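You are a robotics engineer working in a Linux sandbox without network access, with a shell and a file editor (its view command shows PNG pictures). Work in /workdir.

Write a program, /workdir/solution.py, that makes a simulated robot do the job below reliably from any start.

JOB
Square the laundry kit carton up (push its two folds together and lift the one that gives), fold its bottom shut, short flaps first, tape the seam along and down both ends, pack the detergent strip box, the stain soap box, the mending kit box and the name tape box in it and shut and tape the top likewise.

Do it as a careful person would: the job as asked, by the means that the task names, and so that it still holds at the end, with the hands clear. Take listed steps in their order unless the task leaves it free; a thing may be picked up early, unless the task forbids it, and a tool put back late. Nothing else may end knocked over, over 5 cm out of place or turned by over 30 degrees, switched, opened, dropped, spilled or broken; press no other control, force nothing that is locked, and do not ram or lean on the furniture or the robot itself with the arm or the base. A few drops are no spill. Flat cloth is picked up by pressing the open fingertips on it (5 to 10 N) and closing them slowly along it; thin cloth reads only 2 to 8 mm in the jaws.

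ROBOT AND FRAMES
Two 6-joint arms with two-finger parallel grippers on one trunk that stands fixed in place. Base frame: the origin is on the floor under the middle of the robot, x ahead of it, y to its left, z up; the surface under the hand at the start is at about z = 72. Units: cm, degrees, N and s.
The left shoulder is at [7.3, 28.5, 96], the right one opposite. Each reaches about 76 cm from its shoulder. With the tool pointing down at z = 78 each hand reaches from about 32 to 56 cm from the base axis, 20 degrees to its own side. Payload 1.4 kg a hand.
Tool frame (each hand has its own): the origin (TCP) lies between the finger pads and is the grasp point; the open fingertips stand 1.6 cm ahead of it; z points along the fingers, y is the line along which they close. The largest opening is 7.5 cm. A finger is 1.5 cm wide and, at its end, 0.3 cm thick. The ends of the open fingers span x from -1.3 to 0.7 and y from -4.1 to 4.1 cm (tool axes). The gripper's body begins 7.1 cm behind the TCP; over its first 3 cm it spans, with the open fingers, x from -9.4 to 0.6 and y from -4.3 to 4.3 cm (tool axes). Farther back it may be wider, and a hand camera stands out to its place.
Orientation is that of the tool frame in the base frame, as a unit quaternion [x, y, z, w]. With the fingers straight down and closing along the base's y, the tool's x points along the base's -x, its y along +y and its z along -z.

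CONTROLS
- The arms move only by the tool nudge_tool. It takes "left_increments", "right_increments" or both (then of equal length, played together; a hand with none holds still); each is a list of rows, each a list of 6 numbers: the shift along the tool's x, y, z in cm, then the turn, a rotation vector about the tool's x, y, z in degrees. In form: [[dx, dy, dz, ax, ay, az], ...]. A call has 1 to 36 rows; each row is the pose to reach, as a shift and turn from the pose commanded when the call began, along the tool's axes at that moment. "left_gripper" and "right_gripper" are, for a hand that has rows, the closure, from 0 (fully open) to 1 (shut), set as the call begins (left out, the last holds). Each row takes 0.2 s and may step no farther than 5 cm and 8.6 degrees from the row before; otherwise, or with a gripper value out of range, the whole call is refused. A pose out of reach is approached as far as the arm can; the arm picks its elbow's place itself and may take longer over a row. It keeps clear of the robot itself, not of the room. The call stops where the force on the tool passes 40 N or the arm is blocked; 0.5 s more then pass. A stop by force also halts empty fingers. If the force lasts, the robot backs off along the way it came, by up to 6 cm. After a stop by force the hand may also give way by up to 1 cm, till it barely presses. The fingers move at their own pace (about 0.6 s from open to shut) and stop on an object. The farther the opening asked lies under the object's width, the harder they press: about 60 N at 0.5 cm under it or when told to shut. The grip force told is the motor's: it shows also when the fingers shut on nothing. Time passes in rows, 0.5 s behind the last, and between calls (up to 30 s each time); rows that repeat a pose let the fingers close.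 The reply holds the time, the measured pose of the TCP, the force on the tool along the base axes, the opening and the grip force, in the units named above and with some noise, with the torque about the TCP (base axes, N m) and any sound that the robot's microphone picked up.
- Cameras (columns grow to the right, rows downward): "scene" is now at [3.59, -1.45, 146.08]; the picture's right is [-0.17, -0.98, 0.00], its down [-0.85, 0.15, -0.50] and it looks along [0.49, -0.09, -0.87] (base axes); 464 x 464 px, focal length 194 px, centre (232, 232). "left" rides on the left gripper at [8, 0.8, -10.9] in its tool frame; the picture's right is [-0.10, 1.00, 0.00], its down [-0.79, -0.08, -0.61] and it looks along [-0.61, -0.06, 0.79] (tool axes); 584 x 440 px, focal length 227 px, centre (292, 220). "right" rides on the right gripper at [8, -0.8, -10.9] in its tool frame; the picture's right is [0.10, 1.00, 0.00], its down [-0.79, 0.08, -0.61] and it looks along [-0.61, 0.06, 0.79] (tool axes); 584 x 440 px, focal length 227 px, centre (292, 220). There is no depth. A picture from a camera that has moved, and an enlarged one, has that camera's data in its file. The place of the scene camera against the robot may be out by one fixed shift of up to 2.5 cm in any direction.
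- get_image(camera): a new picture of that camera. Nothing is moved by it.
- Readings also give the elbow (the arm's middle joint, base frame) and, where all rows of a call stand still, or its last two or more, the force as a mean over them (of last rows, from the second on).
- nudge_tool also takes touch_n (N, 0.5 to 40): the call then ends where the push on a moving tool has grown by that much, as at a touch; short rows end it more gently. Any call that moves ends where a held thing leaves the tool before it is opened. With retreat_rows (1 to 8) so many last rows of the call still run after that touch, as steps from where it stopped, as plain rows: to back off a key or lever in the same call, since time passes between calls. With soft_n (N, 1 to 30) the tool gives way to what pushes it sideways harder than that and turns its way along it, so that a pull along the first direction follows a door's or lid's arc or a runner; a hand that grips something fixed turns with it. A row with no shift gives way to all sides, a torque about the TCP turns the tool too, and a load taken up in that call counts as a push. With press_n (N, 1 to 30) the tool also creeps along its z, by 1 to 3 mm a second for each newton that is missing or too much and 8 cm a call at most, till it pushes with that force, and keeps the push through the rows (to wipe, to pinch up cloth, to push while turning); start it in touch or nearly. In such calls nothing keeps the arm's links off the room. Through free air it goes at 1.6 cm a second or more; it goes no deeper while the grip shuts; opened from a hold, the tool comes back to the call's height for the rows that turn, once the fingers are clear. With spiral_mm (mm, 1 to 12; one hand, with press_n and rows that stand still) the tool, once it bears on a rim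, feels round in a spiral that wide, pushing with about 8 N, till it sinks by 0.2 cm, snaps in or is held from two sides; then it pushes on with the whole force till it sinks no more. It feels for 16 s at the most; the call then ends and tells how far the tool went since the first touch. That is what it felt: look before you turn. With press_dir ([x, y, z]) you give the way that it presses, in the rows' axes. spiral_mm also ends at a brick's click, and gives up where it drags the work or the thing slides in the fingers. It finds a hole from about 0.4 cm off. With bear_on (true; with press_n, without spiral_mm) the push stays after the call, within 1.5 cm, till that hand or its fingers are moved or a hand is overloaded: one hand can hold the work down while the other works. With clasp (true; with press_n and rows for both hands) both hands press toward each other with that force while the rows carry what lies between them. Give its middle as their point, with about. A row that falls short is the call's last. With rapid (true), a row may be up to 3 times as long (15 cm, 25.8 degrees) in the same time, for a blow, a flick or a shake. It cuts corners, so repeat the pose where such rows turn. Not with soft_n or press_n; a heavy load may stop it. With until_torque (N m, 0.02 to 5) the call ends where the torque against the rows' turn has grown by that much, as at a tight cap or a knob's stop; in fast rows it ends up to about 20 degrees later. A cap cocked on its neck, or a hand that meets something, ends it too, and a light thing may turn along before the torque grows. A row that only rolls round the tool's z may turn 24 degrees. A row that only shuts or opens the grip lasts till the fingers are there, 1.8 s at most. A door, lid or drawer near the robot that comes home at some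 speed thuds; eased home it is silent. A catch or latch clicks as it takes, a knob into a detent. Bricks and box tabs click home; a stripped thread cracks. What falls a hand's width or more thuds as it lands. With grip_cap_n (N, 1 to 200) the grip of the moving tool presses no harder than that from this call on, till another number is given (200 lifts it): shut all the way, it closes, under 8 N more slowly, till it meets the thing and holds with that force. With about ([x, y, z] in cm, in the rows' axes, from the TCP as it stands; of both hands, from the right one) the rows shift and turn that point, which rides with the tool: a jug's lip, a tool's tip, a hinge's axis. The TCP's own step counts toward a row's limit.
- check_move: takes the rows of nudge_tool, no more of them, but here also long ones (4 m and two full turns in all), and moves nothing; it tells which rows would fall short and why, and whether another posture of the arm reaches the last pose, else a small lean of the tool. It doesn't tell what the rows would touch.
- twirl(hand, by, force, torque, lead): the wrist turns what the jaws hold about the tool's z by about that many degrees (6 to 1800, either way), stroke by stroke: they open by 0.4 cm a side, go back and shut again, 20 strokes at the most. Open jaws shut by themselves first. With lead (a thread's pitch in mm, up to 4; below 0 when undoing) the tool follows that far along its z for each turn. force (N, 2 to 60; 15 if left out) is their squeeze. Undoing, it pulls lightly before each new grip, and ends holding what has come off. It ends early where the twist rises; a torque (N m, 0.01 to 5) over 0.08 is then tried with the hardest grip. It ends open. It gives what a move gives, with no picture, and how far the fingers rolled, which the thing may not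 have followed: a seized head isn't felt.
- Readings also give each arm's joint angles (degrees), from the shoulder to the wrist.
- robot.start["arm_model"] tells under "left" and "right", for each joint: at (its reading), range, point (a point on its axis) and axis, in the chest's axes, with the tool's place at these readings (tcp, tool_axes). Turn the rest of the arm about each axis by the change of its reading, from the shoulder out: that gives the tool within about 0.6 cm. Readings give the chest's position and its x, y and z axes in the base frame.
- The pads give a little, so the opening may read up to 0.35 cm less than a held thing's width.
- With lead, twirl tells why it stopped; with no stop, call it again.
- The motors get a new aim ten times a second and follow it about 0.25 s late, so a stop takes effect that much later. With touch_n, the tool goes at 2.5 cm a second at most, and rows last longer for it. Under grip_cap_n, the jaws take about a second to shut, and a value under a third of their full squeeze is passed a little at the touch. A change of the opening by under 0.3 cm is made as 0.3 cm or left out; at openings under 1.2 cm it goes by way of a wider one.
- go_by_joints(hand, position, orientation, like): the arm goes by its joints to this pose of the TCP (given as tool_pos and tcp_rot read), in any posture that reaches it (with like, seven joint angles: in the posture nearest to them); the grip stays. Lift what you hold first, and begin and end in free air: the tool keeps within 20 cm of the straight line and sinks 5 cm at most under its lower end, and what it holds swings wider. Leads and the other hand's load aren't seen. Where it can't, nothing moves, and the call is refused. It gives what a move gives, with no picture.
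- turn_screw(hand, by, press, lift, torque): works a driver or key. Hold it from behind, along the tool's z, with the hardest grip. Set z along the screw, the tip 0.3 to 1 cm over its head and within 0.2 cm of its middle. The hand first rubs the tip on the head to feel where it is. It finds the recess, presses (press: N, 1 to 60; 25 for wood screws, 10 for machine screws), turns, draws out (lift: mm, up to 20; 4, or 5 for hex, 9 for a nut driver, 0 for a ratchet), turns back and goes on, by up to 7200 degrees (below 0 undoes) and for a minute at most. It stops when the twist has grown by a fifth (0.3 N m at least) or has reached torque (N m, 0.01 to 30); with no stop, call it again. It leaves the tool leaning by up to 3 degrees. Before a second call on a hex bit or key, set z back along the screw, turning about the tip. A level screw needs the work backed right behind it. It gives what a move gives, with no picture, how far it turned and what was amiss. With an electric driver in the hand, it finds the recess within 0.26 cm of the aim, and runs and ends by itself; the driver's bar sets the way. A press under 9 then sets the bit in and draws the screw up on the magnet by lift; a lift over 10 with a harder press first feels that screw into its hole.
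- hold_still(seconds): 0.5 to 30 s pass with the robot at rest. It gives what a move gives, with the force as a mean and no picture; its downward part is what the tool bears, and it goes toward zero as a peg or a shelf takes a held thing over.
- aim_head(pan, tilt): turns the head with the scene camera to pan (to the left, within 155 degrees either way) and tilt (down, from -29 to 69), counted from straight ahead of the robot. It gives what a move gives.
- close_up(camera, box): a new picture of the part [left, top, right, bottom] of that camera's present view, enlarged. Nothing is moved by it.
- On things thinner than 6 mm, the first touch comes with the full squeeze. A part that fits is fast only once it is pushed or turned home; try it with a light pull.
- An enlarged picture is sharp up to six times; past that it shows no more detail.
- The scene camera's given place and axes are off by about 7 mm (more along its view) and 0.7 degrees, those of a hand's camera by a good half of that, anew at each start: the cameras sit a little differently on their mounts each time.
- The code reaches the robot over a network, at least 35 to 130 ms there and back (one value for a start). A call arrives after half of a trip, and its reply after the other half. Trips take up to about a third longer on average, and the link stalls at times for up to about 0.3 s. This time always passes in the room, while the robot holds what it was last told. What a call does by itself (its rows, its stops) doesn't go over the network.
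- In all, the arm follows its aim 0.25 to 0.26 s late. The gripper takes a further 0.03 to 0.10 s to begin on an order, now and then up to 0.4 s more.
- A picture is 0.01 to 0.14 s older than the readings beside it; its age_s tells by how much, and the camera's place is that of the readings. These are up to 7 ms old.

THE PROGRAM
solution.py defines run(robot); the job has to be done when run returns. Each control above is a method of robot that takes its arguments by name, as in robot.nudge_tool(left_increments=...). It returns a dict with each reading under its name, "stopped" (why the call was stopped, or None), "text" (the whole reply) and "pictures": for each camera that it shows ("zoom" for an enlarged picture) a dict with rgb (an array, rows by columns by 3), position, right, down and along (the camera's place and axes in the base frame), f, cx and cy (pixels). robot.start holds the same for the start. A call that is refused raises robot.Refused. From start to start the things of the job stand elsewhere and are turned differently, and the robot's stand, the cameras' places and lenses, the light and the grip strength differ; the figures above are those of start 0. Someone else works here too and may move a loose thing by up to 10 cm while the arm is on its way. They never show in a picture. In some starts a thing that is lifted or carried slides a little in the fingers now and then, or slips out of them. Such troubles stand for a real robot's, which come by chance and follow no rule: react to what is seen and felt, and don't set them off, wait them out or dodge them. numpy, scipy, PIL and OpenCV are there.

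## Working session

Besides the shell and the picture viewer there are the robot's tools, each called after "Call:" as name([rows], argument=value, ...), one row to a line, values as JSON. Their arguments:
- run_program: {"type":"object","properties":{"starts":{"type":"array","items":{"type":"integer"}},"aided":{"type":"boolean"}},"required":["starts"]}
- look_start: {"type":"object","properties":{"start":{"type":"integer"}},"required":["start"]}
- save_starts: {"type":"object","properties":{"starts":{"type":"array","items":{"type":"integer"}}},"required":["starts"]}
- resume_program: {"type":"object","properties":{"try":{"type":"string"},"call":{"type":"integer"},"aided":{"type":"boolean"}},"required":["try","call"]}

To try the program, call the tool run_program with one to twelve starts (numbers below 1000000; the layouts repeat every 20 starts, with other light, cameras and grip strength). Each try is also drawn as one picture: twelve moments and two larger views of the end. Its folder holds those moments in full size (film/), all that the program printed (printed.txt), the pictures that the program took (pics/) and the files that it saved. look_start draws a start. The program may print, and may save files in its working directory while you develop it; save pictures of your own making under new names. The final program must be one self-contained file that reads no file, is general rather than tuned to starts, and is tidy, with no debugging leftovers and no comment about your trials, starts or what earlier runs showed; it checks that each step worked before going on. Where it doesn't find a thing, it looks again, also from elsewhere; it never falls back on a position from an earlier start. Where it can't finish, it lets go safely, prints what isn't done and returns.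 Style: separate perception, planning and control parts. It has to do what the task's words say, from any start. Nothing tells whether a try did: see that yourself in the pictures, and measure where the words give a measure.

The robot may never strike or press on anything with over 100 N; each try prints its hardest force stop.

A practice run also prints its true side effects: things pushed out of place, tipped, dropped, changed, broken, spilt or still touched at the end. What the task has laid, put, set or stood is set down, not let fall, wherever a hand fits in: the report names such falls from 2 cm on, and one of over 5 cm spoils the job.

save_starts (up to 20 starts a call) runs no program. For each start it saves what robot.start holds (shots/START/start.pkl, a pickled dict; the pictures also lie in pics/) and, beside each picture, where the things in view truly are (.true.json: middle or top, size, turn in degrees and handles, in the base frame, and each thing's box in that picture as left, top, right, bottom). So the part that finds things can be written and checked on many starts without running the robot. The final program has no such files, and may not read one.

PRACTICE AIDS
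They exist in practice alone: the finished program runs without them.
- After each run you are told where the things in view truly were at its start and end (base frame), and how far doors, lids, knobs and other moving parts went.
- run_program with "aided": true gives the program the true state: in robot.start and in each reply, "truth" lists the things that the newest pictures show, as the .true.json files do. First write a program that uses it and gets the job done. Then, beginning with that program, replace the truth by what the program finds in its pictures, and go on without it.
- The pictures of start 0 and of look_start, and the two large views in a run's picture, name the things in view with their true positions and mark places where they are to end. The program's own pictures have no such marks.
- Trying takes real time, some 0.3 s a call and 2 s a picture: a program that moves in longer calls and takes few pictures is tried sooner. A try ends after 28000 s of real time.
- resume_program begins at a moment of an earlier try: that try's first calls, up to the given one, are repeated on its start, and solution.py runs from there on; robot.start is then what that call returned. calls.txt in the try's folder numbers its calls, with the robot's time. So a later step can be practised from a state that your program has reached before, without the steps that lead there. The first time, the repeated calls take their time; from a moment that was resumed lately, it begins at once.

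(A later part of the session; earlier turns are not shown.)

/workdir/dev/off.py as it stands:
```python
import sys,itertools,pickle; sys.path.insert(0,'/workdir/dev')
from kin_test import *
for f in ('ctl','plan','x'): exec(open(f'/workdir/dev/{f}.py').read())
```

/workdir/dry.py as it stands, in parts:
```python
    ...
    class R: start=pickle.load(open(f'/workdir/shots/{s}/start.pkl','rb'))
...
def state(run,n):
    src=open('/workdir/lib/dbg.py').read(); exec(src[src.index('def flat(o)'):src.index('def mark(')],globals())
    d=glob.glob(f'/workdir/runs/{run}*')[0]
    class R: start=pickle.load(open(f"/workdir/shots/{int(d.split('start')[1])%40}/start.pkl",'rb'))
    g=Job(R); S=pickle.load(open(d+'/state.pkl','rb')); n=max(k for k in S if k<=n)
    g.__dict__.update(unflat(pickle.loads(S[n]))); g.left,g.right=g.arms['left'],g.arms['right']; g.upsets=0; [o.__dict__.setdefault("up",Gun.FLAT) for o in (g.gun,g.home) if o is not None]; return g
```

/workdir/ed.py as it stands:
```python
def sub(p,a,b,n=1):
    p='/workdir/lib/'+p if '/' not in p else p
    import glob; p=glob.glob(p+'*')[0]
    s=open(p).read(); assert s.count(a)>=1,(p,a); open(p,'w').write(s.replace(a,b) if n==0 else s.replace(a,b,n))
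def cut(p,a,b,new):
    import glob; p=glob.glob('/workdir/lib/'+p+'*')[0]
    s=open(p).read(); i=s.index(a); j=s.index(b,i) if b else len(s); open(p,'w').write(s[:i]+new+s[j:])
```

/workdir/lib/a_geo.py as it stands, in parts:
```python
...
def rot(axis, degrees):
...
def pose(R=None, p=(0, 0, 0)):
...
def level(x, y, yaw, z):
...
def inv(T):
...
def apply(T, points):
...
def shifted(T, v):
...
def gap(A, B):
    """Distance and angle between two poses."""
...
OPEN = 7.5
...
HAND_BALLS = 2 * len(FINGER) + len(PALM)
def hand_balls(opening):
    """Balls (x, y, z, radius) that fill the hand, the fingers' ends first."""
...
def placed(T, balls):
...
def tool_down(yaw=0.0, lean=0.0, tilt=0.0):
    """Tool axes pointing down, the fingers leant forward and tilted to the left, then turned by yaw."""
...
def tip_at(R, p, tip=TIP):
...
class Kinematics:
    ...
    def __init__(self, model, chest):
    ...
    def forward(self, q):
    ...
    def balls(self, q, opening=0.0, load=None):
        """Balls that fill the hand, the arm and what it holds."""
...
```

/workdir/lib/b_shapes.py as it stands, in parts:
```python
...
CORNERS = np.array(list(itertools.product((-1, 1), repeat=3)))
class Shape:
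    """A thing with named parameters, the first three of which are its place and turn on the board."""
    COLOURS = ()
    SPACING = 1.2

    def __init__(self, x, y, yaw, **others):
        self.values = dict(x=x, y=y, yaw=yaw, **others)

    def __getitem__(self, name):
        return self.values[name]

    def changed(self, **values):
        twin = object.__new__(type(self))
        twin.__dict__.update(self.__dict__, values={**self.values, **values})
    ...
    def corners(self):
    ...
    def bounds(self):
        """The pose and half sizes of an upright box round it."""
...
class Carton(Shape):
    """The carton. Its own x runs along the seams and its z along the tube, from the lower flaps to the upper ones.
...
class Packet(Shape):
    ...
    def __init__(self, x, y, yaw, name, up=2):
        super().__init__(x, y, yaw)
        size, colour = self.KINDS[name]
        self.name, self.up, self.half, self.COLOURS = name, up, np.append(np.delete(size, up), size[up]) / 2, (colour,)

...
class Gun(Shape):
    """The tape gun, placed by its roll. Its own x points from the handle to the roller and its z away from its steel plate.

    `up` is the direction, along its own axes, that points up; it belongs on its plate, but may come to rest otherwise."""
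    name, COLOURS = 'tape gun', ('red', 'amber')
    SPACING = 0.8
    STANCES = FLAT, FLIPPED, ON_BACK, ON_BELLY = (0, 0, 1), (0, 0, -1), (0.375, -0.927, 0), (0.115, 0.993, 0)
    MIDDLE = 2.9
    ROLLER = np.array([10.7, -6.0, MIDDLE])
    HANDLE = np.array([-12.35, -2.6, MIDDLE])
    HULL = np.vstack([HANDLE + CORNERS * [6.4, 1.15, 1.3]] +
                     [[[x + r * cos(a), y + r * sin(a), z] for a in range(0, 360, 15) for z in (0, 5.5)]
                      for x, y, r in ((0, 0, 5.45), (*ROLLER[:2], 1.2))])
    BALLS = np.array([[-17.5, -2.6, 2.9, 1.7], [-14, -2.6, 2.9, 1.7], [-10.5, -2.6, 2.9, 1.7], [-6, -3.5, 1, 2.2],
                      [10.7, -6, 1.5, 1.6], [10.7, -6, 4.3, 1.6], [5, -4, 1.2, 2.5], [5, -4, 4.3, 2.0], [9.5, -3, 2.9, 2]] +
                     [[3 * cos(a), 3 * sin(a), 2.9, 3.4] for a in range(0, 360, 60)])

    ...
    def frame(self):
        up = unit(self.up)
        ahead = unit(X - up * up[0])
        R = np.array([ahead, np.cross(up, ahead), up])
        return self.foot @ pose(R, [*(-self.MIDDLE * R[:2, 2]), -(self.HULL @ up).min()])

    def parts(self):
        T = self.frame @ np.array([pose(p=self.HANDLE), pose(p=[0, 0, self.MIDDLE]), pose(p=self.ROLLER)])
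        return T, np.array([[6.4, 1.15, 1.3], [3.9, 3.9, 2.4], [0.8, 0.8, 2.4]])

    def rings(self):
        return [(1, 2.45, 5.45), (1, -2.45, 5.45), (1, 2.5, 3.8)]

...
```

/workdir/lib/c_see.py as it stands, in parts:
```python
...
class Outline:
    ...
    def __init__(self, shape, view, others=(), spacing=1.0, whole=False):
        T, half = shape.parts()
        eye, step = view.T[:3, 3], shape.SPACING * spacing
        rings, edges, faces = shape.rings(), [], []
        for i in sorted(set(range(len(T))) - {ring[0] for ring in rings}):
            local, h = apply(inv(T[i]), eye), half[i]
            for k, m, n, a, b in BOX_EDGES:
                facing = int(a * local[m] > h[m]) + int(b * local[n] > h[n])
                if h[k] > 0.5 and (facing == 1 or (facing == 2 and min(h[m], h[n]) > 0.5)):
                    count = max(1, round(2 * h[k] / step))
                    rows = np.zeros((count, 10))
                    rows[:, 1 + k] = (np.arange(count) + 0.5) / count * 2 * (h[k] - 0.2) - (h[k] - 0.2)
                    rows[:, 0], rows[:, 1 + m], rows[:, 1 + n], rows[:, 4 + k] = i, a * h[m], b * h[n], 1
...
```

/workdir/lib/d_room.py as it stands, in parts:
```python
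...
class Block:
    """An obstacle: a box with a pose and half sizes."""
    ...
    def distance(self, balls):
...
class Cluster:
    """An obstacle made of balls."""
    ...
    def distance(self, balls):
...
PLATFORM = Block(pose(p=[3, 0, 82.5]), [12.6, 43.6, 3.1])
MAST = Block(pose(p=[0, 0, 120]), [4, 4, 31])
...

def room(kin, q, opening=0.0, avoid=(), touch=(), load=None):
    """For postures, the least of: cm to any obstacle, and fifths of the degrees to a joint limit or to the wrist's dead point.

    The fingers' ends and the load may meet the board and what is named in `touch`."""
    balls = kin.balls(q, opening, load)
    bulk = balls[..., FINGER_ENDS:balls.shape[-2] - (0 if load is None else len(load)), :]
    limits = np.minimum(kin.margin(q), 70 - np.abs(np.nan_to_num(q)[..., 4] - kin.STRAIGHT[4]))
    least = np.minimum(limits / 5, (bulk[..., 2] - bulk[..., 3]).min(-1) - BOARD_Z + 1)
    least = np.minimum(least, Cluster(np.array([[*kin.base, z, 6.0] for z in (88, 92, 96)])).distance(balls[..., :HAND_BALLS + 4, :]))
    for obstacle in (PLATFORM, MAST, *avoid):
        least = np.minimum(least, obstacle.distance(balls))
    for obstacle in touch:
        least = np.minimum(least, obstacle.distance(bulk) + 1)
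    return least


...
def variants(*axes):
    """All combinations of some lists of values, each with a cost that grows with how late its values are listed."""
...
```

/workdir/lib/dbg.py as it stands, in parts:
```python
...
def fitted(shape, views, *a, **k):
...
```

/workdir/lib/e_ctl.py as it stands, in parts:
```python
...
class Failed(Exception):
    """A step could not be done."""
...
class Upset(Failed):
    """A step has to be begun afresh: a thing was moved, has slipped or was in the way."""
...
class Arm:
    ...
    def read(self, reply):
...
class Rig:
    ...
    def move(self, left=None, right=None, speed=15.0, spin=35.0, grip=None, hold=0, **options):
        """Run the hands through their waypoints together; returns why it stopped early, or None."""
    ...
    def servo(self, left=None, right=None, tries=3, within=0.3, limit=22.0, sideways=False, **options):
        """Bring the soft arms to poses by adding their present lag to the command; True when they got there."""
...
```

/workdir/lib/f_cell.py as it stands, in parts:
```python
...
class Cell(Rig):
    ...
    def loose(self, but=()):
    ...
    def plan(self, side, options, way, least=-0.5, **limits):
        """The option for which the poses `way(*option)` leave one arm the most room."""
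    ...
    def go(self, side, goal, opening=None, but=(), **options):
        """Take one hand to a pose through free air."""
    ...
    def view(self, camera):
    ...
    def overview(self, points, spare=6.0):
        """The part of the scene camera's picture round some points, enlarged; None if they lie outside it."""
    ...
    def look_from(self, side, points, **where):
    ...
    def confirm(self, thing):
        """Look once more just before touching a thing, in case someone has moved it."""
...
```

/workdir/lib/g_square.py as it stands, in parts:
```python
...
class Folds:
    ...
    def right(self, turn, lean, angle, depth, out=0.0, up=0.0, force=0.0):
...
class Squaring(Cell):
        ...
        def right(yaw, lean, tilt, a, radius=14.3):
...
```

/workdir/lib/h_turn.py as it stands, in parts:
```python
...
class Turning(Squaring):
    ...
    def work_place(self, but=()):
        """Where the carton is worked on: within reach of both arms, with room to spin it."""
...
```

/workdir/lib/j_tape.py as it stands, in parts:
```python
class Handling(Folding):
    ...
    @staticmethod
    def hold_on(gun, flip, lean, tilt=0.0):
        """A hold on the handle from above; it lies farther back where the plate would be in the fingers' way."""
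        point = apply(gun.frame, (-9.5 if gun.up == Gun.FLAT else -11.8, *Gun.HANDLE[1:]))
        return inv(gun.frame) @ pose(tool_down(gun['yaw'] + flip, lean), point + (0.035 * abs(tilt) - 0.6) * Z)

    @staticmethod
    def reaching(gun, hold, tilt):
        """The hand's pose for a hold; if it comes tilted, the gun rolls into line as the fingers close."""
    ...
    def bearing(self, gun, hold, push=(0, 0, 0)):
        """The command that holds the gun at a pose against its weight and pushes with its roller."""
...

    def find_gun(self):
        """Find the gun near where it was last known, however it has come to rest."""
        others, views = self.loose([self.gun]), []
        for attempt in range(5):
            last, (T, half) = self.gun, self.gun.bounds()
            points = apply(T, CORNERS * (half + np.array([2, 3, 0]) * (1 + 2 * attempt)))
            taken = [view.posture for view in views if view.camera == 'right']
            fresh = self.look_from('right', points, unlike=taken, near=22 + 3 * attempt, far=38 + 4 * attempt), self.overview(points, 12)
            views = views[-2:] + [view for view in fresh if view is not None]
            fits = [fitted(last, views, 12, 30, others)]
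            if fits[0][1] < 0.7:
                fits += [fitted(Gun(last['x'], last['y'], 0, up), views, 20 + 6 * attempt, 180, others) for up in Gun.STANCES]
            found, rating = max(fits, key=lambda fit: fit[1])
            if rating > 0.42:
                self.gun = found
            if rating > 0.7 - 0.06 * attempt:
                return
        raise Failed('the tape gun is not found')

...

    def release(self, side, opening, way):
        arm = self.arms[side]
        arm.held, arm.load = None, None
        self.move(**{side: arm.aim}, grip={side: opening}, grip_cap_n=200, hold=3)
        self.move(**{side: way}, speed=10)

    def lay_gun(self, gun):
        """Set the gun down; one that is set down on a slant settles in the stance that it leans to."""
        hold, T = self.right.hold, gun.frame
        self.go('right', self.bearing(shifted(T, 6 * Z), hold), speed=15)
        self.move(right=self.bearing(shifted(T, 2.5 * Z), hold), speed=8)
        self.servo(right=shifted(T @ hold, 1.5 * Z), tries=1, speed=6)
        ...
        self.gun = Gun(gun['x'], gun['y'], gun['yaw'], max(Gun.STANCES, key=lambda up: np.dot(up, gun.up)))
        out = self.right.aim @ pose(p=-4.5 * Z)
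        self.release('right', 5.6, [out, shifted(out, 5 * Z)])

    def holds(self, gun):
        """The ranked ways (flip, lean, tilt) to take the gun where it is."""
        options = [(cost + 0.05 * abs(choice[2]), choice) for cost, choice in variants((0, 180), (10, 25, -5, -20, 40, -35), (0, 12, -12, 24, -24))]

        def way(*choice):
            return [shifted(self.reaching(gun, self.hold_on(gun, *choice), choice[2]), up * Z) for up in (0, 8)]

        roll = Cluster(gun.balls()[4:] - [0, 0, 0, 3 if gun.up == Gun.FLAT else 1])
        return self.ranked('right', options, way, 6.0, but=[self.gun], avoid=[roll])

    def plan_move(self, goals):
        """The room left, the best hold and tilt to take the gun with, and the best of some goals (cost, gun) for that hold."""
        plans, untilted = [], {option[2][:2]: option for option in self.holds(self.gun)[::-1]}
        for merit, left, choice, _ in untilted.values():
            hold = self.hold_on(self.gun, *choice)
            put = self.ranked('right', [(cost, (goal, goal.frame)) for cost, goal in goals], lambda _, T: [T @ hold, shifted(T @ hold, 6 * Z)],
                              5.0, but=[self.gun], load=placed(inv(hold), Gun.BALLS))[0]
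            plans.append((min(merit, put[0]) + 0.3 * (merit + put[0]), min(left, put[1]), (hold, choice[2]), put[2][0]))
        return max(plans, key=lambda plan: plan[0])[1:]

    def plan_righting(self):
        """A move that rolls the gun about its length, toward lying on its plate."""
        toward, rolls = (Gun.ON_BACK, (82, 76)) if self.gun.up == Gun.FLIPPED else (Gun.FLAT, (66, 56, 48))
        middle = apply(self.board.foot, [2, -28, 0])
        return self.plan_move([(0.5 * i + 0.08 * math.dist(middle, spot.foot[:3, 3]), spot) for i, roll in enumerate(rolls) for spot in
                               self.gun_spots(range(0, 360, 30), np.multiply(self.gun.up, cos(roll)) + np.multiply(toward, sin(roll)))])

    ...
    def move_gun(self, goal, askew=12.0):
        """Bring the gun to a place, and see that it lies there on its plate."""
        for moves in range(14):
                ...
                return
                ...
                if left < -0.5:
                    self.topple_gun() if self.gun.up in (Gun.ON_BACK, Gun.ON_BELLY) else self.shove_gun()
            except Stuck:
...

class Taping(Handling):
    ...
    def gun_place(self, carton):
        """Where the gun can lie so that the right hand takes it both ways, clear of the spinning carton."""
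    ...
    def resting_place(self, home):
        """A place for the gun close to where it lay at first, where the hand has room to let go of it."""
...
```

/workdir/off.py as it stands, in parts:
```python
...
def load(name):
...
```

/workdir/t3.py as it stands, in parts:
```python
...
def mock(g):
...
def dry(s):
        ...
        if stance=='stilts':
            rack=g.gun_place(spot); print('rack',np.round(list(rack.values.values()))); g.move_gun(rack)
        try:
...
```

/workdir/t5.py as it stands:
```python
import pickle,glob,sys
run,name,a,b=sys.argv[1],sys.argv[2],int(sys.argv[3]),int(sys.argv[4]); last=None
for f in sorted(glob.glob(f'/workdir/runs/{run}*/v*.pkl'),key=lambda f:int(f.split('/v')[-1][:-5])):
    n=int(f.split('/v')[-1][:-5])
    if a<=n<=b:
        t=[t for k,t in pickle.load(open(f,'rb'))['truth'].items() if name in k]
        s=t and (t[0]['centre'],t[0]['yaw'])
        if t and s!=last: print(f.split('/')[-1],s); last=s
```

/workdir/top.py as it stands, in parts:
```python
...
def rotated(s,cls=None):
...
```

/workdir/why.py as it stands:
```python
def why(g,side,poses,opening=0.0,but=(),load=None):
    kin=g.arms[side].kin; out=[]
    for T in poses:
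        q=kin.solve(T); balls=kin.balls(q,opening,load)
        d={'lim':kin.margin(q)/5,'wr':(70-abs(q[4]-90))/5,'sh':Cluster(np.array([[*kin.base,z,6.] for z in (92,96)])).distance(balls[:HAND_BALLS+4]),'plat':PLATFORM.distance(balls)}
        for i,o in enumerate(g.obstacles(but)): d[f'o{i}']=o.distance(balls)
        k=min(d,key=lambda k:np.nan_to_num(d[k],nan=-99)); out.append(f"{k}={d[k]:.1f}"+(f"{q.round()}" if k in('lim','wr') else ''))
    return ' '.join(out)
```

```bash
cd /workdir; cat > e1.py <<'E'
from ed import *
# the gun's model
sub('b_',"""    COLOURS = ()
    SPACING = 1.2
""","""    COLOURS = ()
    SPACING = 1.2
    SHINY = ()  # parts that have no colour to be known by, and only hide others
""")
sub('b_',"""    `up` is the direction, along its own axes, that points up; it belongs on its plate, but may come to rest otherwise.\"\"\"
    name, COLOURS = 'tape gun', ('red', 'amber')
    SPACING = 0.8
    STANCES = FLAT, FLIPPED, ON_BACK, ON_BELLY = (0, 0, 1), (0, 0, -1), (0.375, -0.927, 0), (0.115, 0.993, 0)
""","""    `up` is the direction, along its own axes, that points up; it belongs on its plate, but may come to rest otherwise.
    `pitch` and `rise` tell how it lies where it overhangs the board.\"\"\"
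    name, COLOURS = 'tape gun', ('red', 'amber')
    SPACING, SHINY = 0.8, (3, 4)
    STANCES = FLAT, FLIPPED, ON_BACK, ON_BELLY, ON_NOSE = (0, 0, 1), (0, 0, -1), (0.375, -0.927, 0), (0.115, 0.993, 0), (-0.76, -0.65, 0)
""")
sub('b_',"""        super().__init__(x, y, yaw)
        self.up = up
""","""        super().__init__(x, y, yaw, pitch=0.0, rise=0.0)
        self.up = up

    @property
    def on_edge(self):
        return self.up[2] == 0
""")
sub('b_',"""        return self.foot @ pose(R, [*(-self.MIDDLE * R[:2, 2]), -(self.HULL @ up).min()])
""","""        middle = Z * (self.MIDDLE * up[2] - (self.HULL @ up).min() + self['rise'])
        return self.foot @ tip_at(rot(Y, self['pitch']) @ R, middle, self.MIDDLE * Z)
""")
sub('b_',"""        T = self.frame @ np.array([pose(p=self.HANDLE), pose(p=[0, 0, self.MIDDLE]), pose(p=self.ROLLER)])
        return T, np.array([[6.4, 1.15, 1.3], [3.9, 3.9, 2.4], [0.8, 0.8, 2.4]])
""","""        plate = [level(-2.35, -1.85, 0, 0), level(5.15, -2.65, -41, 0)]
        T = self.frame @ np.array([pose(p=self.HANDLE), pose(p=[0, 0, self.MIDDLE]), pose(p=self.ROLLER), *plate])
        return T, np.array([[6.4, 1.15, 1.3], [3.9, 3.9, 2.4], [0.8, 0.8, 2.4], [5.8, 3.3, 0.1], [4.0, 1.9, 0.1]])
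""")
sub('b_',"(1, 2.5, 3.8)]","(1, 2.5, 3.8), (1, -2.5, 3.8)]")
sub('c_',"- {ring[0] for ring in rings}):","- {ring[0] for ring in rings} - set(shape.SHINY)):")
cut('j_',"    def find_gun(self):","    def release(",'''    def fit_gun(self, guess, views, span, turn):
        """The gun near a guess and the quality of the fit, which is poor if it would lie within the carton."""
        others = self.loose([self.gun])
        gun, rating = fitted(guess, views, span, turn, others)
        if np.any(np.abs(apply(inv(self.board.foot), gun.corners())[:, :2]) > (19, 46)) and rating < 0.7:
            gun, rating = fitted(gun, views, 2, 8, others, pitch=6, rise=1)
        return gun, rating * (0.5 if Block(*self.carton.bounds()).distance(gun.balls()) < -3 else 1)

    def find_gun(self):
        """Find the gun near where it was last known, however it has come to rest."""
        views = []
        for attempt in range(6):
            last, (T, half) = self.gun, self.gun.bounds()
            points = apply(T, CORNERS * (half + np.array([2, 3, 0]) * (1 + 2 * attempt)))
            taken = [view.posture for view in views if view.camera == 'right']
            fresh = self.look_from('right', points, unlike=taken, near=22 + 3 * attempt, far=38 + 4 * attempt), self.overview(points, 12)
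            views = views[-2:] + [view for view in fresh if view is not None]
            fits = [self.fit_gun(Gun(last['x'], last['y'], last['yaw'], last.up), views, 12, 30)]
            if fits[0][1] < 0.7:
                fits += [self.fit_gun(Gun(last['x'], last['y'], 0, up), views, 20 + 5 * attempt, 180) for up in Gun.STANCES]
            found, rating = max(fits, key=lambda fit: fit[1])
            if rating > 0.42:
                self.gun = found
            if rating > 0.7 - 0.05 * attempt:
                return
        raise Failed('the tape gun is not found')

    def jaws(self, gun, hold):
        """How wide the fingers open for a hold on the handle or across the roll, and how wide they read on it."""
        return (OPEN, 5.2) if hold[0, 3] > -5 else (6.0, 3.4 if gun.on_edge else 2.2)

    def take_gun(self, hold, tilt=0.0):
        arm, T, (opening, width) = self.right, self.reaching(self.gun, hold, tilt), self.jaws(self.gun, hold)
        self.go('right', shifted(T, 9 * Z), opening)
        self.confirm(self.gun)
        self.servo(right=shifted(T, 7 * Z), tries=1, speed=8) if opening == OPEN else self.move(right=shifted(T, 3 * Z), speed=10)
        self.servo(right=T, tries=2, speed=6)
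        self.move(right=arm.aim, grip={'right': 0.0}, hold=4)
        print('  width', arm.width, arm.force.round())
        if not -0.6 < arm.width - width < 1.1 or arm.pose[2, 3] > T[2, 3] + 2:
            self.release('right', opening, shifted(T, 9 * Z))
            raise Upset('the tape gun was not gripped')
        arm.held, arm.hold, arm.load, self.gun = self.gun, hold, placed(inv(hold), Gun.BALLS + [0, 0, 0, 0.7]), None
        self.move(right=[self.bearing(shifted(T @ inv(hold), up * Z), hold) for up in (1, 5 + 0.1 * abs(tilt))], speed=6)

''')
sub('j_',"""        out = self.right.aim @ pose(p=-4.5 * Z)
        self.release('right', 5.6, [out, shifted(out, 5 * Z)])
""","""        opening = self.jaws(gun, hold)[0]
        out = self.right.aim @ pose(p=-(9 if opening == OPEN else 4.5) * Z)
        self.release('right', opening if opening == OPEN else 5.6, [out, shifted(out, 5 * Z)])
""")
cut('j_',"    def holds(self, gun):","    def plan_righting(",'''    def holds(self, gun):
        """The ranked ways (flip, lean, by the roll, tilt) to take the gun where it is."""
        def way(*choice):
            return [shifted(self.reaching(gun, self.hold_on(gun, *choice), choice[3]), up * Z) for up in (0, 8)]

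        flips, leans = (0, 180), (10, 25, -5, -20, 40, -35)
        options = [(cost + 0.05 * abs(choice[3]), choice) for cost, choice in variants(flips, leans, [False], (0, 12, -12, 24, -24))]
        roll = Cluster(gun.balls()[4:] - [0, 0, 0, 3 if gun.up == Gun.FLAT else 1])
        ranked = self.ranked('right', options, way, 6.0, but=[self.gun], avoid=[roll])
        if gun.on_edge:
            options = [(cost + 1.5, choice) for cost, choice in variants(flips, leans, [True], [0])]
            ranked += self.ranked('right', options, way, OPEN, but=[self.gun], touch=[Cluster(gun.balls()[:3])])
        return sorted(ranked, key=lambda option: -option[0])

    def plan_move(self, goals):
        """The room left, the best hold and tilt to take the gun with, and the best of some goals (cost, gun) for that hold."""
        plans, untilted = [], {option[2][:3]: option for option in self.holds(self.gun)[::-1]}
        for merit, left, choice, _ in untilted.values():
            hold = self.hold_on(self.gun, *choice)
            put = self.ranked('right', [(cost, (goal, goal.frame)) for cost, goal in goals], lambda _, T: [T @ hold, shifted(T @ hold, 6 * Z)],
                              self.jaws(self.gun, hold)[0] - 1, but=[self.gun], load=placed(inv(hold), Gun.BALLS))[0]
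            plans.append((min(merit, put[0]) + 0.3 * (merit + put[0]), min(left, put[1]), (hold, choice[3]), put[2][0]))
        return max(plans, key=lambda plan: plan[0])[1:]

''')
sub('j_','''    def hold_on(gun, flip, lean, tilt=0.0):
        """A hold on the handle from above; it lies farther back where the plate would be in the fingers' way."""
        point = apply(gun.frame, (-9.5 if gun.up == Gun.FLAT else -11.8, *Gun.HANDLE[1:]))
        return inv(gun.frame) @ pose(tool_down(gun['yaw'] + flip, lean), point + (0.035 * abs(tilt) - 0.6) * Z)
''','''    def hold_on(gun, flip, lean, by_roll=False, tilt=0.0):
        """A hold from above, across the roll or on the handle; that lies farther back where the plate would be in the way."""
        point = apply(gun.frame, (-9.5 if gun.up == Gun.FLAT else -11.8, *Gun.HANDLE[1:])) + (0.035 * abs(tilt) - 0.6) * Z
        return inv(gun.frame) @ pose(tool_down(gun['yaw'] + flip, lean), apply(gun.frame, 2.7 * Z) + 1.5 * Z if by_roll else point)
''')
sub('j_',"if self.gun.up in (Gun.ON_BACK, Gun.ON_BELLY) else","if self.gun.on_edge else")
# the robot's own guard
sub('d_',"""    least = np.minimum(least, Cluster(np.array([[*kin.base, z, 6.0] for z in (88, 92, 96)])).distance(balls[..., :HAND_BALLS + 4, :]))
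    for obstacle in (PLATFORM, MAST, *avoid):
""","""    least = np.minimum(least, guarded(kin, q, balls))
    for obstacle in (PLATFORM, MAST, *avoid):
""")
sub('d_',"def room(kin, q,",'''def guarded(kin, q, balls):
    """How far a hand is from where the robot stops it at its own body; it takes the fingers for open."""
    hand = np.concatenate([placed(kin.forward(np.nan_to_num(q)), hand_balls(OPEN)), balls[..., HAND_BALLS:HAND_BALLS + 4, :]], -2)
    column = Cluster(np.array([[*kin.base, z, 6.0] for z in (88, 92, 96)]))
    upper_arm = 1.46 * balls[..., 31, :3] - 0.46 * balls[..., 30, :3]
    camera = np.linalg.norm(balls[..., HAND_BALLS - 1, :3] - upper_arm, axis=-1) - 5.2
    return np.minimum(np.minimum(PLATFORM.distance(hand), column.distance(hand)), camera) - 1.0


def room(kin, q,''')
E
python3 e1.py; sed -i 's/\[o.__dict__.setdefault("up",Gun.FLAT) for o in (g.gun,g.home) if o is not None\]/[(o.values.setdefault("pitch",0.),o.values.setdefault("rise",0.)) for o in (g.gun,g.home) if o is not None]/' dry.py
cat > t4.py <<'E'
exec(open('dry.py').read())
for run,n,sets in (('137_start31',300,(('310r','311s'),('313r','314s'),('319r','320s'),('319r','320s','322r'),('320s','322r','324r'),('324r','326r','328r'))),('137_start39',760,(('762r',),('762r','764r'),('766r','768r','769s')))):
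    g=state(run,n); g.gun=g.gun or g.home
    for names in sets:
        V=[load(f'runs/{run}/v{n}') for n in names]; t=time.time()
        c=(45,-35) 
        fits=[g.fit_gun(Gun(*c,0,up),V,20,180) for up in Gun.STANCES]
        print(names,' | '.join(f"{np.round(list(f.values.values())).astype(int).tolist()} {r:.2f}" for f,r in fits),round(time.time()-t))
E
python3 t4.py
```

```text
('310r', '311s') [52, -42, 131, -1, 0] 0.36 | [63, -48, 100, -1, 0] 0.33 | [51, -41, 136, 4, 0] 0.72 | [52, -41, -45, -2, -1] 0.43 | [52, -43, -28, 1, 0] 0.28 6
('313r', '314s') [51, -42, 127, 3, 1] 0.48 | [57, -39, 124, 0, 0] 0.31 | [51, -41, 136, 0, 0] 0.73 | [52, -42, 134, -1, 0] 0.45 | [51, -41, -41, -1, 0] 0.45 5
('319r', '320s') [46, -49, -12, -2, 0] 0.46 | [46, -49, 148, -1, 0] 0.62 | [32, -17, -64, 0, 0] 0.20 | [31, -16, -59, 0, 0] 0.18 | [32, -20, 93, 0, 0] 0.18 4
('319r', '320s', '322r') [46, -49, -14, -3, 0] 0.36 | [46, -49, 148, 4, 0] 0.53 | [32, -17, -64, 0, 0] 0.20 | [31, -16, -59, 0, 0] 0.18 | [32, -20, 93, 0, 0] 0.18 6
('320s', '322r', '324r') [33, -17, -66, 0, 0] 0.13 | [46, -49, 148, 3, 0] 0.35 | [32, -17, -64, 0, 0] 0.20 | [31, -15, -59, 0, 0] 0.19 | [32, -20, 93, 0, 0] 0.18 6
('324r', '326r', '328r') [24, -14, 120, 0, 0] 0.29 | [46, -49, 152, 1, 0] 0.48 | [45, -52, 152, 1, 0] 0.35 | [50, -54, 151, 0, 0] 0.24 | [60, -22, 15, 1, 0] 0.38 7
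('762r',) [45, -25, 155, 1, 0] 0.49 | [62, -20, 43, 1, 0] 0.36 | [50, -20, -154, 1, 0] 0.39 | [52, -32, -87, 0, 0] 0.41 | [46, -25, 68, 0, 0] 0.75 2
('762r', '764r') [51, -31, 132, 0, 0] 0.45 | [57, -30, -105, -1, 0] 0.42 | [47, -28, 147, 1, 0] 0.45 | [58, -36, -51, -1, 0] 0.38 | [46, -26, 67, 0, 0] 0.85 5
('766r', '768r', '769s') [46, -26, 93, 0, 0] 0.39 | [53, -32, 90, -1, 0] 0.40 | [45, -23, 110, 0, 0] 0.34 | [45, -26, -112, 0, 0] 0.46 | [45, -26, 68, 0, 0] 0.76 7
```

```bash
cd /workdir; cat > e1.py <<'E'
from ed import *
sub('j_',"""        self.go('right', shifted(T, 9 * Z), opening)
        self.confirm(self.gun)
        self.servo(right=shifted(T, 7 * Z), tries=1, speed=8) if opening == OPEN else self.move(right=shifted(T, 3 * Z), speed=10)
""","""        self.go('right', shifted(T, 8 * Z), opening)
        self.confirm(self.gun)
        self.servo(right=shifted(T, (6.5 if opening == OPEN else 3) * Z), tries=1, speed=10)
""")
sub('j_',"""            gun, rating = fitted(gun, views, 2, 8, others, pitch=6, rise=1)
""","""            gun, rating = max((fitted(gun.changed(pitch=pitch), views, 2, 8, others, pitch=4, rise=1) for pitch in (0, 7, -7)), key=lambda fit: fit[1])
""")
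sub('j_',"""            if rating > 0.7 - 0.05 * attempt:
                return
""","""            again = attempt > 1 and rating > 0.42 and np.less(gap(found.frame, last.frame), (1.5, 10)).all()
            if again or rating > 0.7 - 0.05 * attempt:
                return
""")
E
python3 e1.py; sed -i "s/np.round(list(rack.values.values()))/np.round(list(rack.values.values()))[:3]/" t3.py
cat > t4.py <<'E'
exec(open('t3.py').read().split('def dry')[0])
chance=np.random.default_rng(int(sys.argv[1]))
for s in eval(sys.argv[2]):
    g=rotated(s); mock(g); g.home=g.gun; p=g.work_place(); g.carton=Carton(*p,-55,'stilts',**dict.fromkeys(Carton.UPPER,90)); g.packets={}
    rack=g.gun_place(g.carton)
    for k in range(3):
        up=[Gun.ON_BACK,Gun.ON_BACK,Gun.ON_NOSE][k]
        x,y=(chance.uniform(10,19),chance.uniform(-36,-22)) if s not in (0,9,10) else (chance.uniform(5,19),chance.uniform(-12,4))
        g.gun=Gun(*apply(g.board.foot,[x,y,0])[:2],chance.uniform(120,195) if k<2 else chance.uniform(-90,90),up); print('==',s,round(x),round(y))
        def lay(p): g.gun=Gun(p['x'],p['y'],p['yaw'],max(Gun.STANCES,key=lambda up:np.dot(up,p.up)))
        g.lay_gun=lay; g.take_gun=lambda h,t:print('    take',h[:3,3].round())
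        def top(*a): print('    TOPPLE'); raise Failed('x')
        g.topple=top
        try: g.move_gun(rack)
        except Failed as e: print('  FAILED',e)
E
python3 t4.py 0 "(1,11,19,18,5,0)" | cut -c1-130
```

```text
== 1 16 -32
  gun (0.375, -0.927, 0) [ 45. -49. 123.   0.   0.] 1.4 -24 [ 29. -49. 208.   0.   0.] [ 0.25 -0.62  0.74]
    take [-12.  -3.   3.]
  gun (0, 0, 1) [ 29. -49. 208.   0.   0.] 3.3 0 [ 32. -49.  14.   0.   0.] [0 0 1]
    take [-10.  -3.   2.]
== 1 10 -25
  gun (0.375, -0.927, 0) [ 40. -41. 188.   0.   0.] 3.8 0 [ 26. -46. 118.   0.   0.] [ 0.21 -0.52  0.83]
    take [ 1. -1.  3.]
  gun (0, 0, 1) [ 26. -46. 118.   0.   0.] 3.3 0 [ 32. -49.  14.   0.   0.] [0 0 1]
    take [-10.  -3.   2.]
== 1 15 -26
  gun (-0.76, -0.65, 0) [ 45. -42.   8.   0.   0.] 3.9 0 [ 32. -46.  -2.   0.   0.] [-0.51 -0.43  0.74]
    take [-11.  -2.   3.]
  gun (0, 0, 1) [ 32. -46.  -2.   0.   0.] 3.5 12 [ 32. -49.  14.   0.   0.] [0 0 1]
    take [-10.  -3.   3.]
== 11 18 -25
  gun (0.375, -0.927, 0) [ 55. -42. 120.   0.   0.] 1.6 0 [ 37. -50. 151.   0.   0.] [ 0.21 -0.52  0.83]
    take [ 1. -1.  3.]
  gun (0, 0, 1) [ 37. -50. 151.   0.   0.] 1.1 0 [ 37. -50.  17.   0.   0.] [0 0 1]
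    take [-9. -3.  2.]
== 11 18 -36
  gun (0.375, -0.927, 0) [ 55. -53. 175.   0.   0.] 1.8 0 [ 40. -50. 151.   0.   0.] [ 0.21 -0.52  0.83]
    take [ 1. -1.  3.]
  gun (0, 0, 1) [ 40. -50. 151.   0.   0.] 1.1 -12 [ 37. -50.  17.   0.   0.] [0 0 1]
    take [-9. -3.  3.]
== 11 12 -24
  gun (-0.76, -0.65, 0) [ 48. -41.   7.   0.   0.] 3.7 0 [ 43. -47. 331.   0.   0.] [-0.42 -0.36  0.83]
    take [-11.  -2.   3.]
  gun (0, 0, 1) [ 43. -47. 331.   0.   0.] 3.9 0 [ 37. -50.  17.   0.   0.] [0 0 1]
    take [-9. -3.  2.]
== 19 13 -30
  gun (0.375, -0.927, 0) [ 47. -33. 122.   0.   0.] 0.9 0 [ 28. -35. 148.   0.   0.] [ 0.25 -0.62  0.74]
    take [-12.  -2.   3.]
  gun (0, 0, 1) [ 28. -35. 148.   0.   0.] 2.3 0 [ 37. -32.  38.   0.   0.] [0 0 1]
    take [-9. -3.  2.]
== 19 11 -27
  gun (0.375, -0.927, 0) [ 46. -29. 169.   0.   0.] 2.6 0 [ 43. -36. 238.   0.   0.] [ 0.21 -0.52  0.83]
    take [ 1. -1.  3.]
  gun (0, 0, 1) [ 43. -36. 238.   0.   0.] 0.4 0 [ 37. -32.  38.   0.   0.] [0 0 1]
    take [-9. -3.  2.]
== 19 16 -31
  gun (-0.76, -0.65, 0) [ 50. -33.  89.   0.   0.] 3.3 -12 [ 40. -32. 328.   0.   0.] [-0.51 -0.43  0.74]
    take [-12.  -2.   3.]
  gun (0, 0, 1) [ 40. -32. 328.   0.   0.] 2.4 0 [ 37. -32.  38.   0.   0.] [0 0 1]
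    take [-10.  -3.   2.]
== 18 19 -26
  gun (0.375, -0.927, 0) [ 58. -33. 169.   0.   0.] 0.5 0 [ 45. -36. 239.   0.   0.] [ 0.21 -0.52  0.83]
    take [ 1. -1.  3.]
  gun (0, 0, 1) [ 45. -36. 239.   0.   0.] 1.5 -12 [ 42. -33.  47.   0.   0.] [0 0 1]
    take [-10.  -3.   3.]
== 18 16 -31
  gun (0.375, -0.927, 0) [ 55. -37. 130.   0.   0.] 1.0 0 [ 45. -36. 239.   0.   0.] [ 0.21 -0.52  0.83]
    take [ 1. -1.  3.]
  gun (0, 0, 1) [ 45. -36. 239.   0.   0.] 1.5 -12 [ 42. -33.  47.   0.   0.] [0 0 1]
    take [-10.  -3.   3.]
== 18 16 -29
  gun (-0.76, -0.65, 0) [ 56. -35. -34.   0.   0.] 3.6 12 [ 42. -33.  -1.   0.   0.] [-0.51 -0.43  0.74]
    take [-12.  -2.   3.]
  gun (0, 0, 1) [ 42. -33.  -1.   0.   0.] 3.5 0 [ 42. -33.  47.   0.   0.] [0 0 1]
    take [-9. -3.  2.]
== 5 14 -24
  gun (0.375, -0.927, 0) [ 56. -42. 190.   0.   0.] 3.7 0 [ 45. -52. 152.   0.   0.] [ 0.21 -0.52  0.83]
    take [ 1. -1.  3.]
  gun (0, 0, 1) [ 45. -52. 152.   0.   0.] 1.0 0 [ 45. -49.  34.   0.   0.] [0 0 1]
    take [-10.  -3.   2.]
== 5 13 -28
  gun (0.375, -0.927, 0) [ 55. -46. 144.   0.   0.] 4.0 0 [ 45. -52. 152.   0.   0.] [ 0.21 -0.52  0.83]
    take [ 1. -1.  3.]
  gun (0, 0, 1) [ 45. -52. 152.   0.   0.] 1.0 0 [ 45. -49.  34.   0.   0.] [0 0 1]
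    take [-10.  -3.   2.]
== 5 15 -31
  gun (-0.76, -0.65, 0) [ 57. -50. -20.   0.   0.] 3.7 0 [ 45. -46.   2.   0.   0.] [-0.42 -0.36  0.83]
    take [-11.  -2.   3.]
  gun (0, 0, 1) [ 45. -46.   2.   0.   0.] 2.9 0 [ 45. -49.  34.   0.   0.] [0 0 1]
    take [-10.  -3.   2.]
== 0 17 -8
  gun (0.375, -0.927, 0) [ 35. -46. 167.   0.   0.] 0.6 0 [  9. -51.  43.   0.   0.] [ 0.21 -0.52  0.83]
    take [ 1. -1.  3.]
  gun (0, 0, 1) [  9. -51.  43.   0.   0.] 3.1 0 [ 13. -55.  43.   0.   0.] [0 0 1]
    take [-9. -3.  2.]
  gun (0, 0, 1) [ 13. -55.  43.   0.   0.] 3.1 0 [ 13. -55.  43.   0.   0.] [0 0 1]
    take [-10.  -3.   2.]
  gun (0, 0, 1) [ 13. -55.  43.   0.   0.] 3.1 0 [ 13. -55.  43.   0.   0.] [0 0 1]
    take [-10.  -3.   2.]
  gun (0, 0, 1) [ 13. -55.  43.   0.   0.] 3.1 0 [ 13. -55.  43.   0.   0.] [0 0 1]
    take [-10.  -3.   2.]
  gun (0, 0, 1) [ 13. -55.  43.   0.   0.] 3.1 0 [ 13. -55.  43.   0.   0.] [0 0 1]
    take [-10.  -3.   2.]
  gun (0, 0, 1) [ 13. -55.  43.   0.   0.] 3.1 0 [ 13. -55.  43.   0.   0.] [0 0 1]
    take [-10.  -3.   2.]
  gun (0, 0, 1) [ 13. -55.  43.   0.   0.] 3.1 0 [ 13. -55.  43.   0.   0.] [0 0 1]
    take [-10.  -3.   2.]
  gun (0, 0, 1) [ 13. -55.  43.   0.   0.] 3.1 0 [ 13. -55.  43.   0.   0.] [0 0 1]
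    take [-10.  -3.   2.]
  gun (0, 0, 1) [ 13. -55.  43.   0.   0.] 3.1 0 [ 13. -55.  43.   0.   0.] [0 0 1]
    take [-10.  -3.   2.]
  gun (0, 0, 1) [ 13. -55.  43.   0.   0.] 3.1 0 [ 13. -55.  43.   0.   0.] [0 0 1]
    take [-10.  -3.   2.]
  gun (0, 0, 1) [ 13. -55.  43.   0.   0.] 3.1 0 [ 13. -55.  43.   0.   0.] [0 0 1]
    take [-10.  -3.   2.]
  gun (0, 0, 1) [ 13. -55.  43.   0.   0.] 3.1 0 [ 13. -55.  43.   0.   0.] [0 0 1]
    take [-10.  -3.   2.]
  gun (0, 0, 1) [ 13. -55.  43.   0.   0.] 3.1 0 [ 13. -55.  43.   0.   0.] [0 0 1]
    take [-10.  -3.   2.]
  FAILED the tape gun does not get to its place
== 0 6 1
  gun (0.375, -0.927, 0) [ 34. -32. 179.   0.   0.] 0.9 0 [ 11. -53.  43.   0.   0.] [ 0.25 -0.62  0.74]
    take [-12.  -2.   3.]
  gun (0, 0, 1) [ 11. -53.  43.   0.   0.] 3.1 0 [ 13. -55.  43.   0.   0.] [0 0 1]
    take [-9. -3.  2.]
  gun (0, 0, 1) [ 13. -55.  43.   0.   0.] 3.1 0 [ 13. -55.  43.   0.   0.] [0 0 1]
    take [-10.  -3.   2.]
  gun (0, 0, 1) [ 13. -55.  43.   0.   0.] 3.1 0 [ 13. -55.  43.   0.   0.] [0 0 1]
    take [-10.  -3.   2.]
  gun (0, 0, 1) [ 13. -55.  43.   0.   0.] 3.1 0 [ 13. -55.  43.   0.   0.] [0 0 1]
    take [-10.  -3.   2.]
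  gun (0, 0, 1) [ 13. -55.  43.   0.   0.] 3.1 0 [ 13. -55.  43.   0.   0.] [0 0 1]
    take [-10.  -3.   2.]
  gun (0, 0, 1) [ 13. -55.  43.   0.   0.] 3.1 0 [ 13. -55.  43.   0.   0.] [0 0 1]
    take [-10.  -3.   2.]
  gun (0, 0, 1) [ 13. -55.  43.   0.   0.] 3.1 0 [ 13. -55.  43.   0.   0.] [0 0 1]
    take [-10.  -3.   2.]
  gun (0, 0, 1) [ 13. -55.  43.   0.   0.] 3.1 0 [ 13. -55.  43.   0.   0.] [0 0 1]
    take [-10.  -3.   2.]
  gun (0, 0, 1) [ 13. -55.  43.   0.   0.] 3.1 0 [ 13. -55.  43.   0.   0.] [0 0 1]
    take [-10.  -3.   2.]
  gun (0, 0, 1) [ 13. -55.  43.   0.   0.] 3.1 0 [ 13. -55.  43.   0.   0.] [0 0 1]
    take [-10.  -3.   2.]
  gun (0, 0, 1) [ 13. -55.  43.   0.   0.] 3.1 0 [ 13. -55.  43.   0.   0.] [0 0 1]
    take [-10.  -3.   2.]
  gun (0, 0, 1) [ 13. -55.  43.   0.   0.] 3.1 0 [ 13. -55.  43.   0.   0.] [0 0 1]
    take [-10.  -3.   2.]
  gun (0, 0, 1) [ 13. -55.  43.   0.   0.] 3.1 0 [ 13. -55.  43.   0.   0.] [0 0 1]
    take [-10.  -3.   2.]
  FAILED the tape gun does not get to its place
== 0 8 2
  gun (-0.76, -0.65, 0) [ 36. -33. -79.   0.   0.] -0.7 0 [ 13. -55. 193.   0.   0.] [-0.51 -0.43  0.74]
    TOPPLE
  FAILED x
```

```bash
cd /workdir; cat > t4.py <<'E'
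exec(open('t3.py').read().split('def dry')[0])
for s in (0,9,10):
    g=rotated(s); mock(g); g.home=g.gun; p=g.work_place(); g.carton=Carton(*p,-55,'stilts',**dict.fromkeys(Carton.UPPER,90)); g.packets={}
    rack=g.gun_place(g.carton); print(p.round(),np.round(list(rack.values.values())), np.round(list(g.gun.values.values())))
    print([ (round(o[1],1),o[2]) for o in g.holds(g.gun)[:4]])
    print([ (round(o[1],1),o[2]) for o in g.holds(rack)[:4]])
    print(g.plan_move([(0.0,rack)])[0])
E
python3 t4.py
```

```text
[ 34. -15.] [ 16. -49.  25.   0.   0.] [  8. -53. -47.   0.   0.]
[(np.float64(-0.3), (0, -20, False, 0)), (np.float64(-1.0), (0, -5, False, 0)), (np.float64(-0.3), (0, -5, False, 12)), (np.float64(-0.7), (0, -35, False, 0))]
[(np.float64(4.0), (180, 10, False, 0)), (np.float64(4.0), (180, -5, False, 0)), (np.float64(4.0), (180, -20, False, 0)), (np.float64(3.6), (180, 25, False, 0))]
-1.332914372508705
[ 35. -15.] [ 26. -45.  43.   0.   0.] [ 11. -54. -45.   0.   0.]
[(np.float64(0.9), (0, -20, False, 0)), (np.float64(0.8), (0, -20, False, 12)), (np.float64(-0.4), (0, -5, False, 0)), (np.float64(0.3), (0, -5, False, 12))]
[(np.float64(3.9), (0, 10, False, 0)), (np.float64(4.0), (180, 10, False, 0)), (np.float64(4.0), (180, -5, False, 0)), (np.float64(3.7), (180, 25, False, 0))]
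0.8597218615199935
[ 35. -17.] [ 27. -44.  44.   0.   0.] [ 12. -53. -44.   0.   0.]
[(np.float64(0.1), (0, -20, False, 0)), (np.float64(-0.6), (0, -5, False, 0)), (np.float64(0.0), (0, -5, False, 12)), (np.float64(0.0), (0, -20, False, 12))]
[(np.float64(3.9), (0, 10, False, 0)), (np.float64(4.0), (180, -5, False, 0)), (np.float64(3.5), (180, 10, False, 0)), (np.float64(4.0), (180, -20, False, 0))]
0.08793816146486222
```

```bash
cd /workdir; ls runs/137_start30 | grep "^v2[4-7].*png" | tr '\n' ' '; python3 t5.py 137_start30 "red tape gun" 240 290; head -8 runs/137_start30/grip.txt | cut -c1-150; echo; head -4 runs/137_start29/grip.txt | cut -c1-150; grep -n "width\|confirm tape" runs/137_start29/log.txt | head -3;  grep -n "width\|confirm tape" runs/137_start20/log.txt | head -3; head -3 runs/137_start20/grip.txt | cut -c1-150
```

```text
v240r.png v242r.png v243s.png v245s.png v246r.png v258s.png v259l.png v260r.png v262r.png v263s.png v265s.png v266r.png v242r.pkl ([8.3, -50.9, 75.8], -44.0)
v262r.pkl ([8.3, -50.8, 75.8], -44.0)
v280r.pkl ([25.2, -46.3, 75.8], 44.0)
#271 610s rows=8 z=81 up=0.1,0.2,1.0 h=-11.9,-2.3,0.8 c=-2.6,-0.4,0.3 F=0.5,-2.9,-6.9 ff=59.0 w=2.18  
#272 616s rows=24 z=82 up=0.0,-0.0,1.0 h=-11.5,-2.4,1.5 c=-2.2,-0.4,0.9 F=0.3,0.8,-2.8 ff=58.6 w=2.18  
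#273 618s rows=3 z=78 up=0.0,-0.0,1.0 h=-11.4,-2.4,1.5 c=-2.1,-0.4,1.0 F=-1.8,-0.8,0.3 ff=58.0 w=2.18  
#274 618s rows=1 z=77 up=0.0,-0.0,1.0 h=-11.4,-2.3,1.4 c=-2.1,-0.4,1.3 F=-1.0,-2.0,3.9 ff=58.3 w=2.18  
#275 620s rows=6 z=77 up=-0.0,-0.0,1.0 h=-11.2,-2.4,1.4 c=-1.9,-0.4,1.5 F=1.9,-0.4,1.5 ff=57.8 w=2.18  stopped in row 4 (right hand): the force on the
#325 758s rows=6 z=80 up=0.0,-0.0,1.0 h=-12.7,-2.3,2.9 c=-3.4,-0.4,2.8 F=-0.7,0.1,-5.5 ff=58.1 w=2.18  
#326 764s rows=19 z=102 up=-0.8,-0.3,0.6 h=-13.0,-2.6,3.4 c=-3.6,-0.8,3.0 F=0.1,-1.6,-4.5 ff=57.4 w=2.18  
#327 768s rows=18 z=109 up=-1.0,0.1,0.0 h=-13.7,-3.3,3.3 c=-4.4,-1.5,2.9 F=-0.9,-0.5,-2.5 ff=58.1 w=2.18  

#241 502s rows=8 z=82 up=0.0,0.2,1.0 h=-12.5,-3.3,1.3 c=-3.2,-1.0,1.5 F=0.0,-1.0,-4.6 ff=51.7 w=2.53  
#242 506s rows=12 z=82 up=-0.0,-0.0,1.0 h=-12.6,-2.5,1.3 c=-3.4,-0.3,1.5 F=-0.1,-1.9,-4.1 ff=52.0 w=2.53  
#243 507s rows=3 z=78 up=0.0,-0.0,1.0 h=-12.6,-2.5,1.3 c=-3.4,-0.3,1.5 F=0.0,-0.1,-2.8 ff=51.8 w=2.52  
#244 508s rows=1 z=77 up=-0.0,-0.0,1.0 h=-12.6,-2.2,1.4 c=-3.3,-0.6,1.3 F=-0.2,-0.5,1.3 ff=52.6 w=2.18  
32:  width 2.73 [-2. -1. 26.]
39:  confirm tape gun 0.69 0.69 [0.7 4. ] 3
40:  width 2.18 [-1.  0.  1.]
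116:  width 5.81 [1. 3. 7.]
123:  width 2.21 [-2.  0.  7.]
127:  confirm tape gun 0.67 0.66 [0. 1.] 2
#524 1000s rows=6 z=80 up=0.0,-0.0,1.0 h=-10.4,-1.5,0.5 c=-1.1,0.6,0.7 F=-0.3,0.0,-6.5 ff=60.0 w=2.18  
#526 1004s rows=9 z=81 up=-0.0,-0.0,1.0 h=-9.9,-2.8,0.5 c=-0.6,-0.8,0.7 F=-0.1,-0.4,-4.0 ff=59.9 w=2.18  
#527 1005s rows=3 z=78 up=-0.0,-0.0,1.0 h=-9.9,-2.8,0.5 c=-0.6,-0.8,0.8 F=0.1,-0.3,-3.0 ff=60.1 w=2.18  
```

```bash
cd /workdir; cat > e1.py <<'E'
from ed import *
sub('j_','''        """A hold from above, across the roll or on the handle; that lies farther back where the plate would be in the way."""
        point = apply(gun.frame, (-9.5 if gun.up == Gun.FLAT else -11.8, *Gun.HANDLE[1:])) + (0.035 * abs(tilt) - 0.6) * Z
''','''        """A hold from above, across the roll or on the handle.

        On the handle it lies farther back where the plate is in the way, and higher where the hand leans over the roll."""
        over = max(0.0, -0.075 * lean) * (not flip and not gun.on_edge)
        point = apply(gun.frame, (-9.5 if gun.up == Gun.FLAT else -11.8, *Gun.HANDLE[1:])) + (0.035 * abs(tilt) - 0.6 + over) * Z
''')
sub('j_',"variants(flips, leans, [False], (0, 12, -12, 24, -24))]","variants(flips, leans, [False], (0, 12, -12, 24, -24))\n                   if gun.on_edge or choice[0] or choice[1] - abs(choice[3]) / 2 >= -20]")
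E
python3 e1.py; cat >> t4.py <<'E'
    g.move_gun(rack); r=g.resting_place(g.home); print('  home',np.round(gap(r.foot,g.home.foot),1),r['yaw'],g.plan_move([(0.,r)])[:2]); 
E
python3 t4.py | cut -c1-200 | head -40
```

```text
[ 34. -15.] [ 16. -49.  25.   0.   0.] [  8. -53. -47.   0.   0.]
[(np.float64(-0.3), (0, -20, False, 0)), (np.float64(-1.0), (0, -5, False, 0)), (np.float64(-0.2), (0, -5, False, 12)), (np.float64(-0.2), (0, -5, False, 24))]
[(np.float64(4.0), (180, 10, False, 0)), (np.float64(4.0), (180, -5, False, 0)), (np.float64(4.0), (180, -20, False, 0)), (np.float64(3.6), (180, 25, False, 0))]
-1.3329720926365147
  gun (0, 0, 1) [  8. -53. -47.   0.   0.] -0.3 0 [ 24. -45.  43.   0.   0.] [0 0 1]
  gun (0, 0, 1) [ 24. -45.  43.   0.   0.] 3.0 0 [ 15. -53.  43.   0.   0.] [0 0 1]
  gun (0, 0, 1) [ 15. -53.  43.   0.   0.] 3.1 0 [ 13. -55.  43.   0.   0.] [0 0 1]
  gun (0, 0, 1) [ 13. -55.  43.   0.   0.] 3.1 0 [ 13. -55.  43.   0.   0.] [0 0 1]
  gun (0, 0, 1) [ 13. -55.  43.   0.   0.] 3.1 0 [ 13. -55.  43.   0.   0.] [0 0 1]
  gun (0, 0, 1) [ 13. -55.  43.   0.   0.] 3.1 0 [ 13. -55.  43.   0.   0.] [0 0 1]
  gun (0, 0, 1) [ 13. -55.  43.   0.   0.] 3.1 0 [ 13. -55.  43.   0.   0.] [0 0 1]
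  gun (0, 0, 1) [ 13. -55.  43.   0.   0.] 3.1 0 [ 13. -55.  43.   0.   0.] [0 0 1]
  gun (0, 0, 1) [ 13. -55.  43.   0.   0.] 3.1 0 [ 13. -55.  43.   0.   0.] [0 0 1]
  gun (0, 0, 1) [ 13. -55.  43.   0.   0.] 3.1 0 [ 13. -55.  43.   0.   0.] [0 0 1]
  gun (0, 0, 1) [ 13. -55.  43.   0.   0.] 3.1 0 [ 13. -55.  43.   0.   0.] [0 0 1]
  gun (0, 0, 1) [ 13. -55.  43.   0.   0.] 3.1 0 [ 13. -55.  43.   0.   0.] [0 0 1]
  gun (0, 0, 1) [ 13. -55.  43.   0.   0.] 3.1 0 [ 13. -55.  43.   0.   0.] [0 0 1]
  gun (0, 0, 1) [ 13. -55.  43.   0.   0.] 3.1 0 [ 13. -55.  43.   0.   0.] [0 0 1]Traceback (most recent call last):
  File "/workdir/t4.py", line 8, in <module>
    g.move_gun(rack); r=g.resting_place(g.home); print('  home',np.round(gap(r.foot,g.home.foot),1),r['yaw'],g.plan_move([(0.,r)])[:2]);
    ~~~~~~~~~~^^^^^^
  File "<string>", line 201, in move_gun
Failed: the tape gun does not get to its place
```

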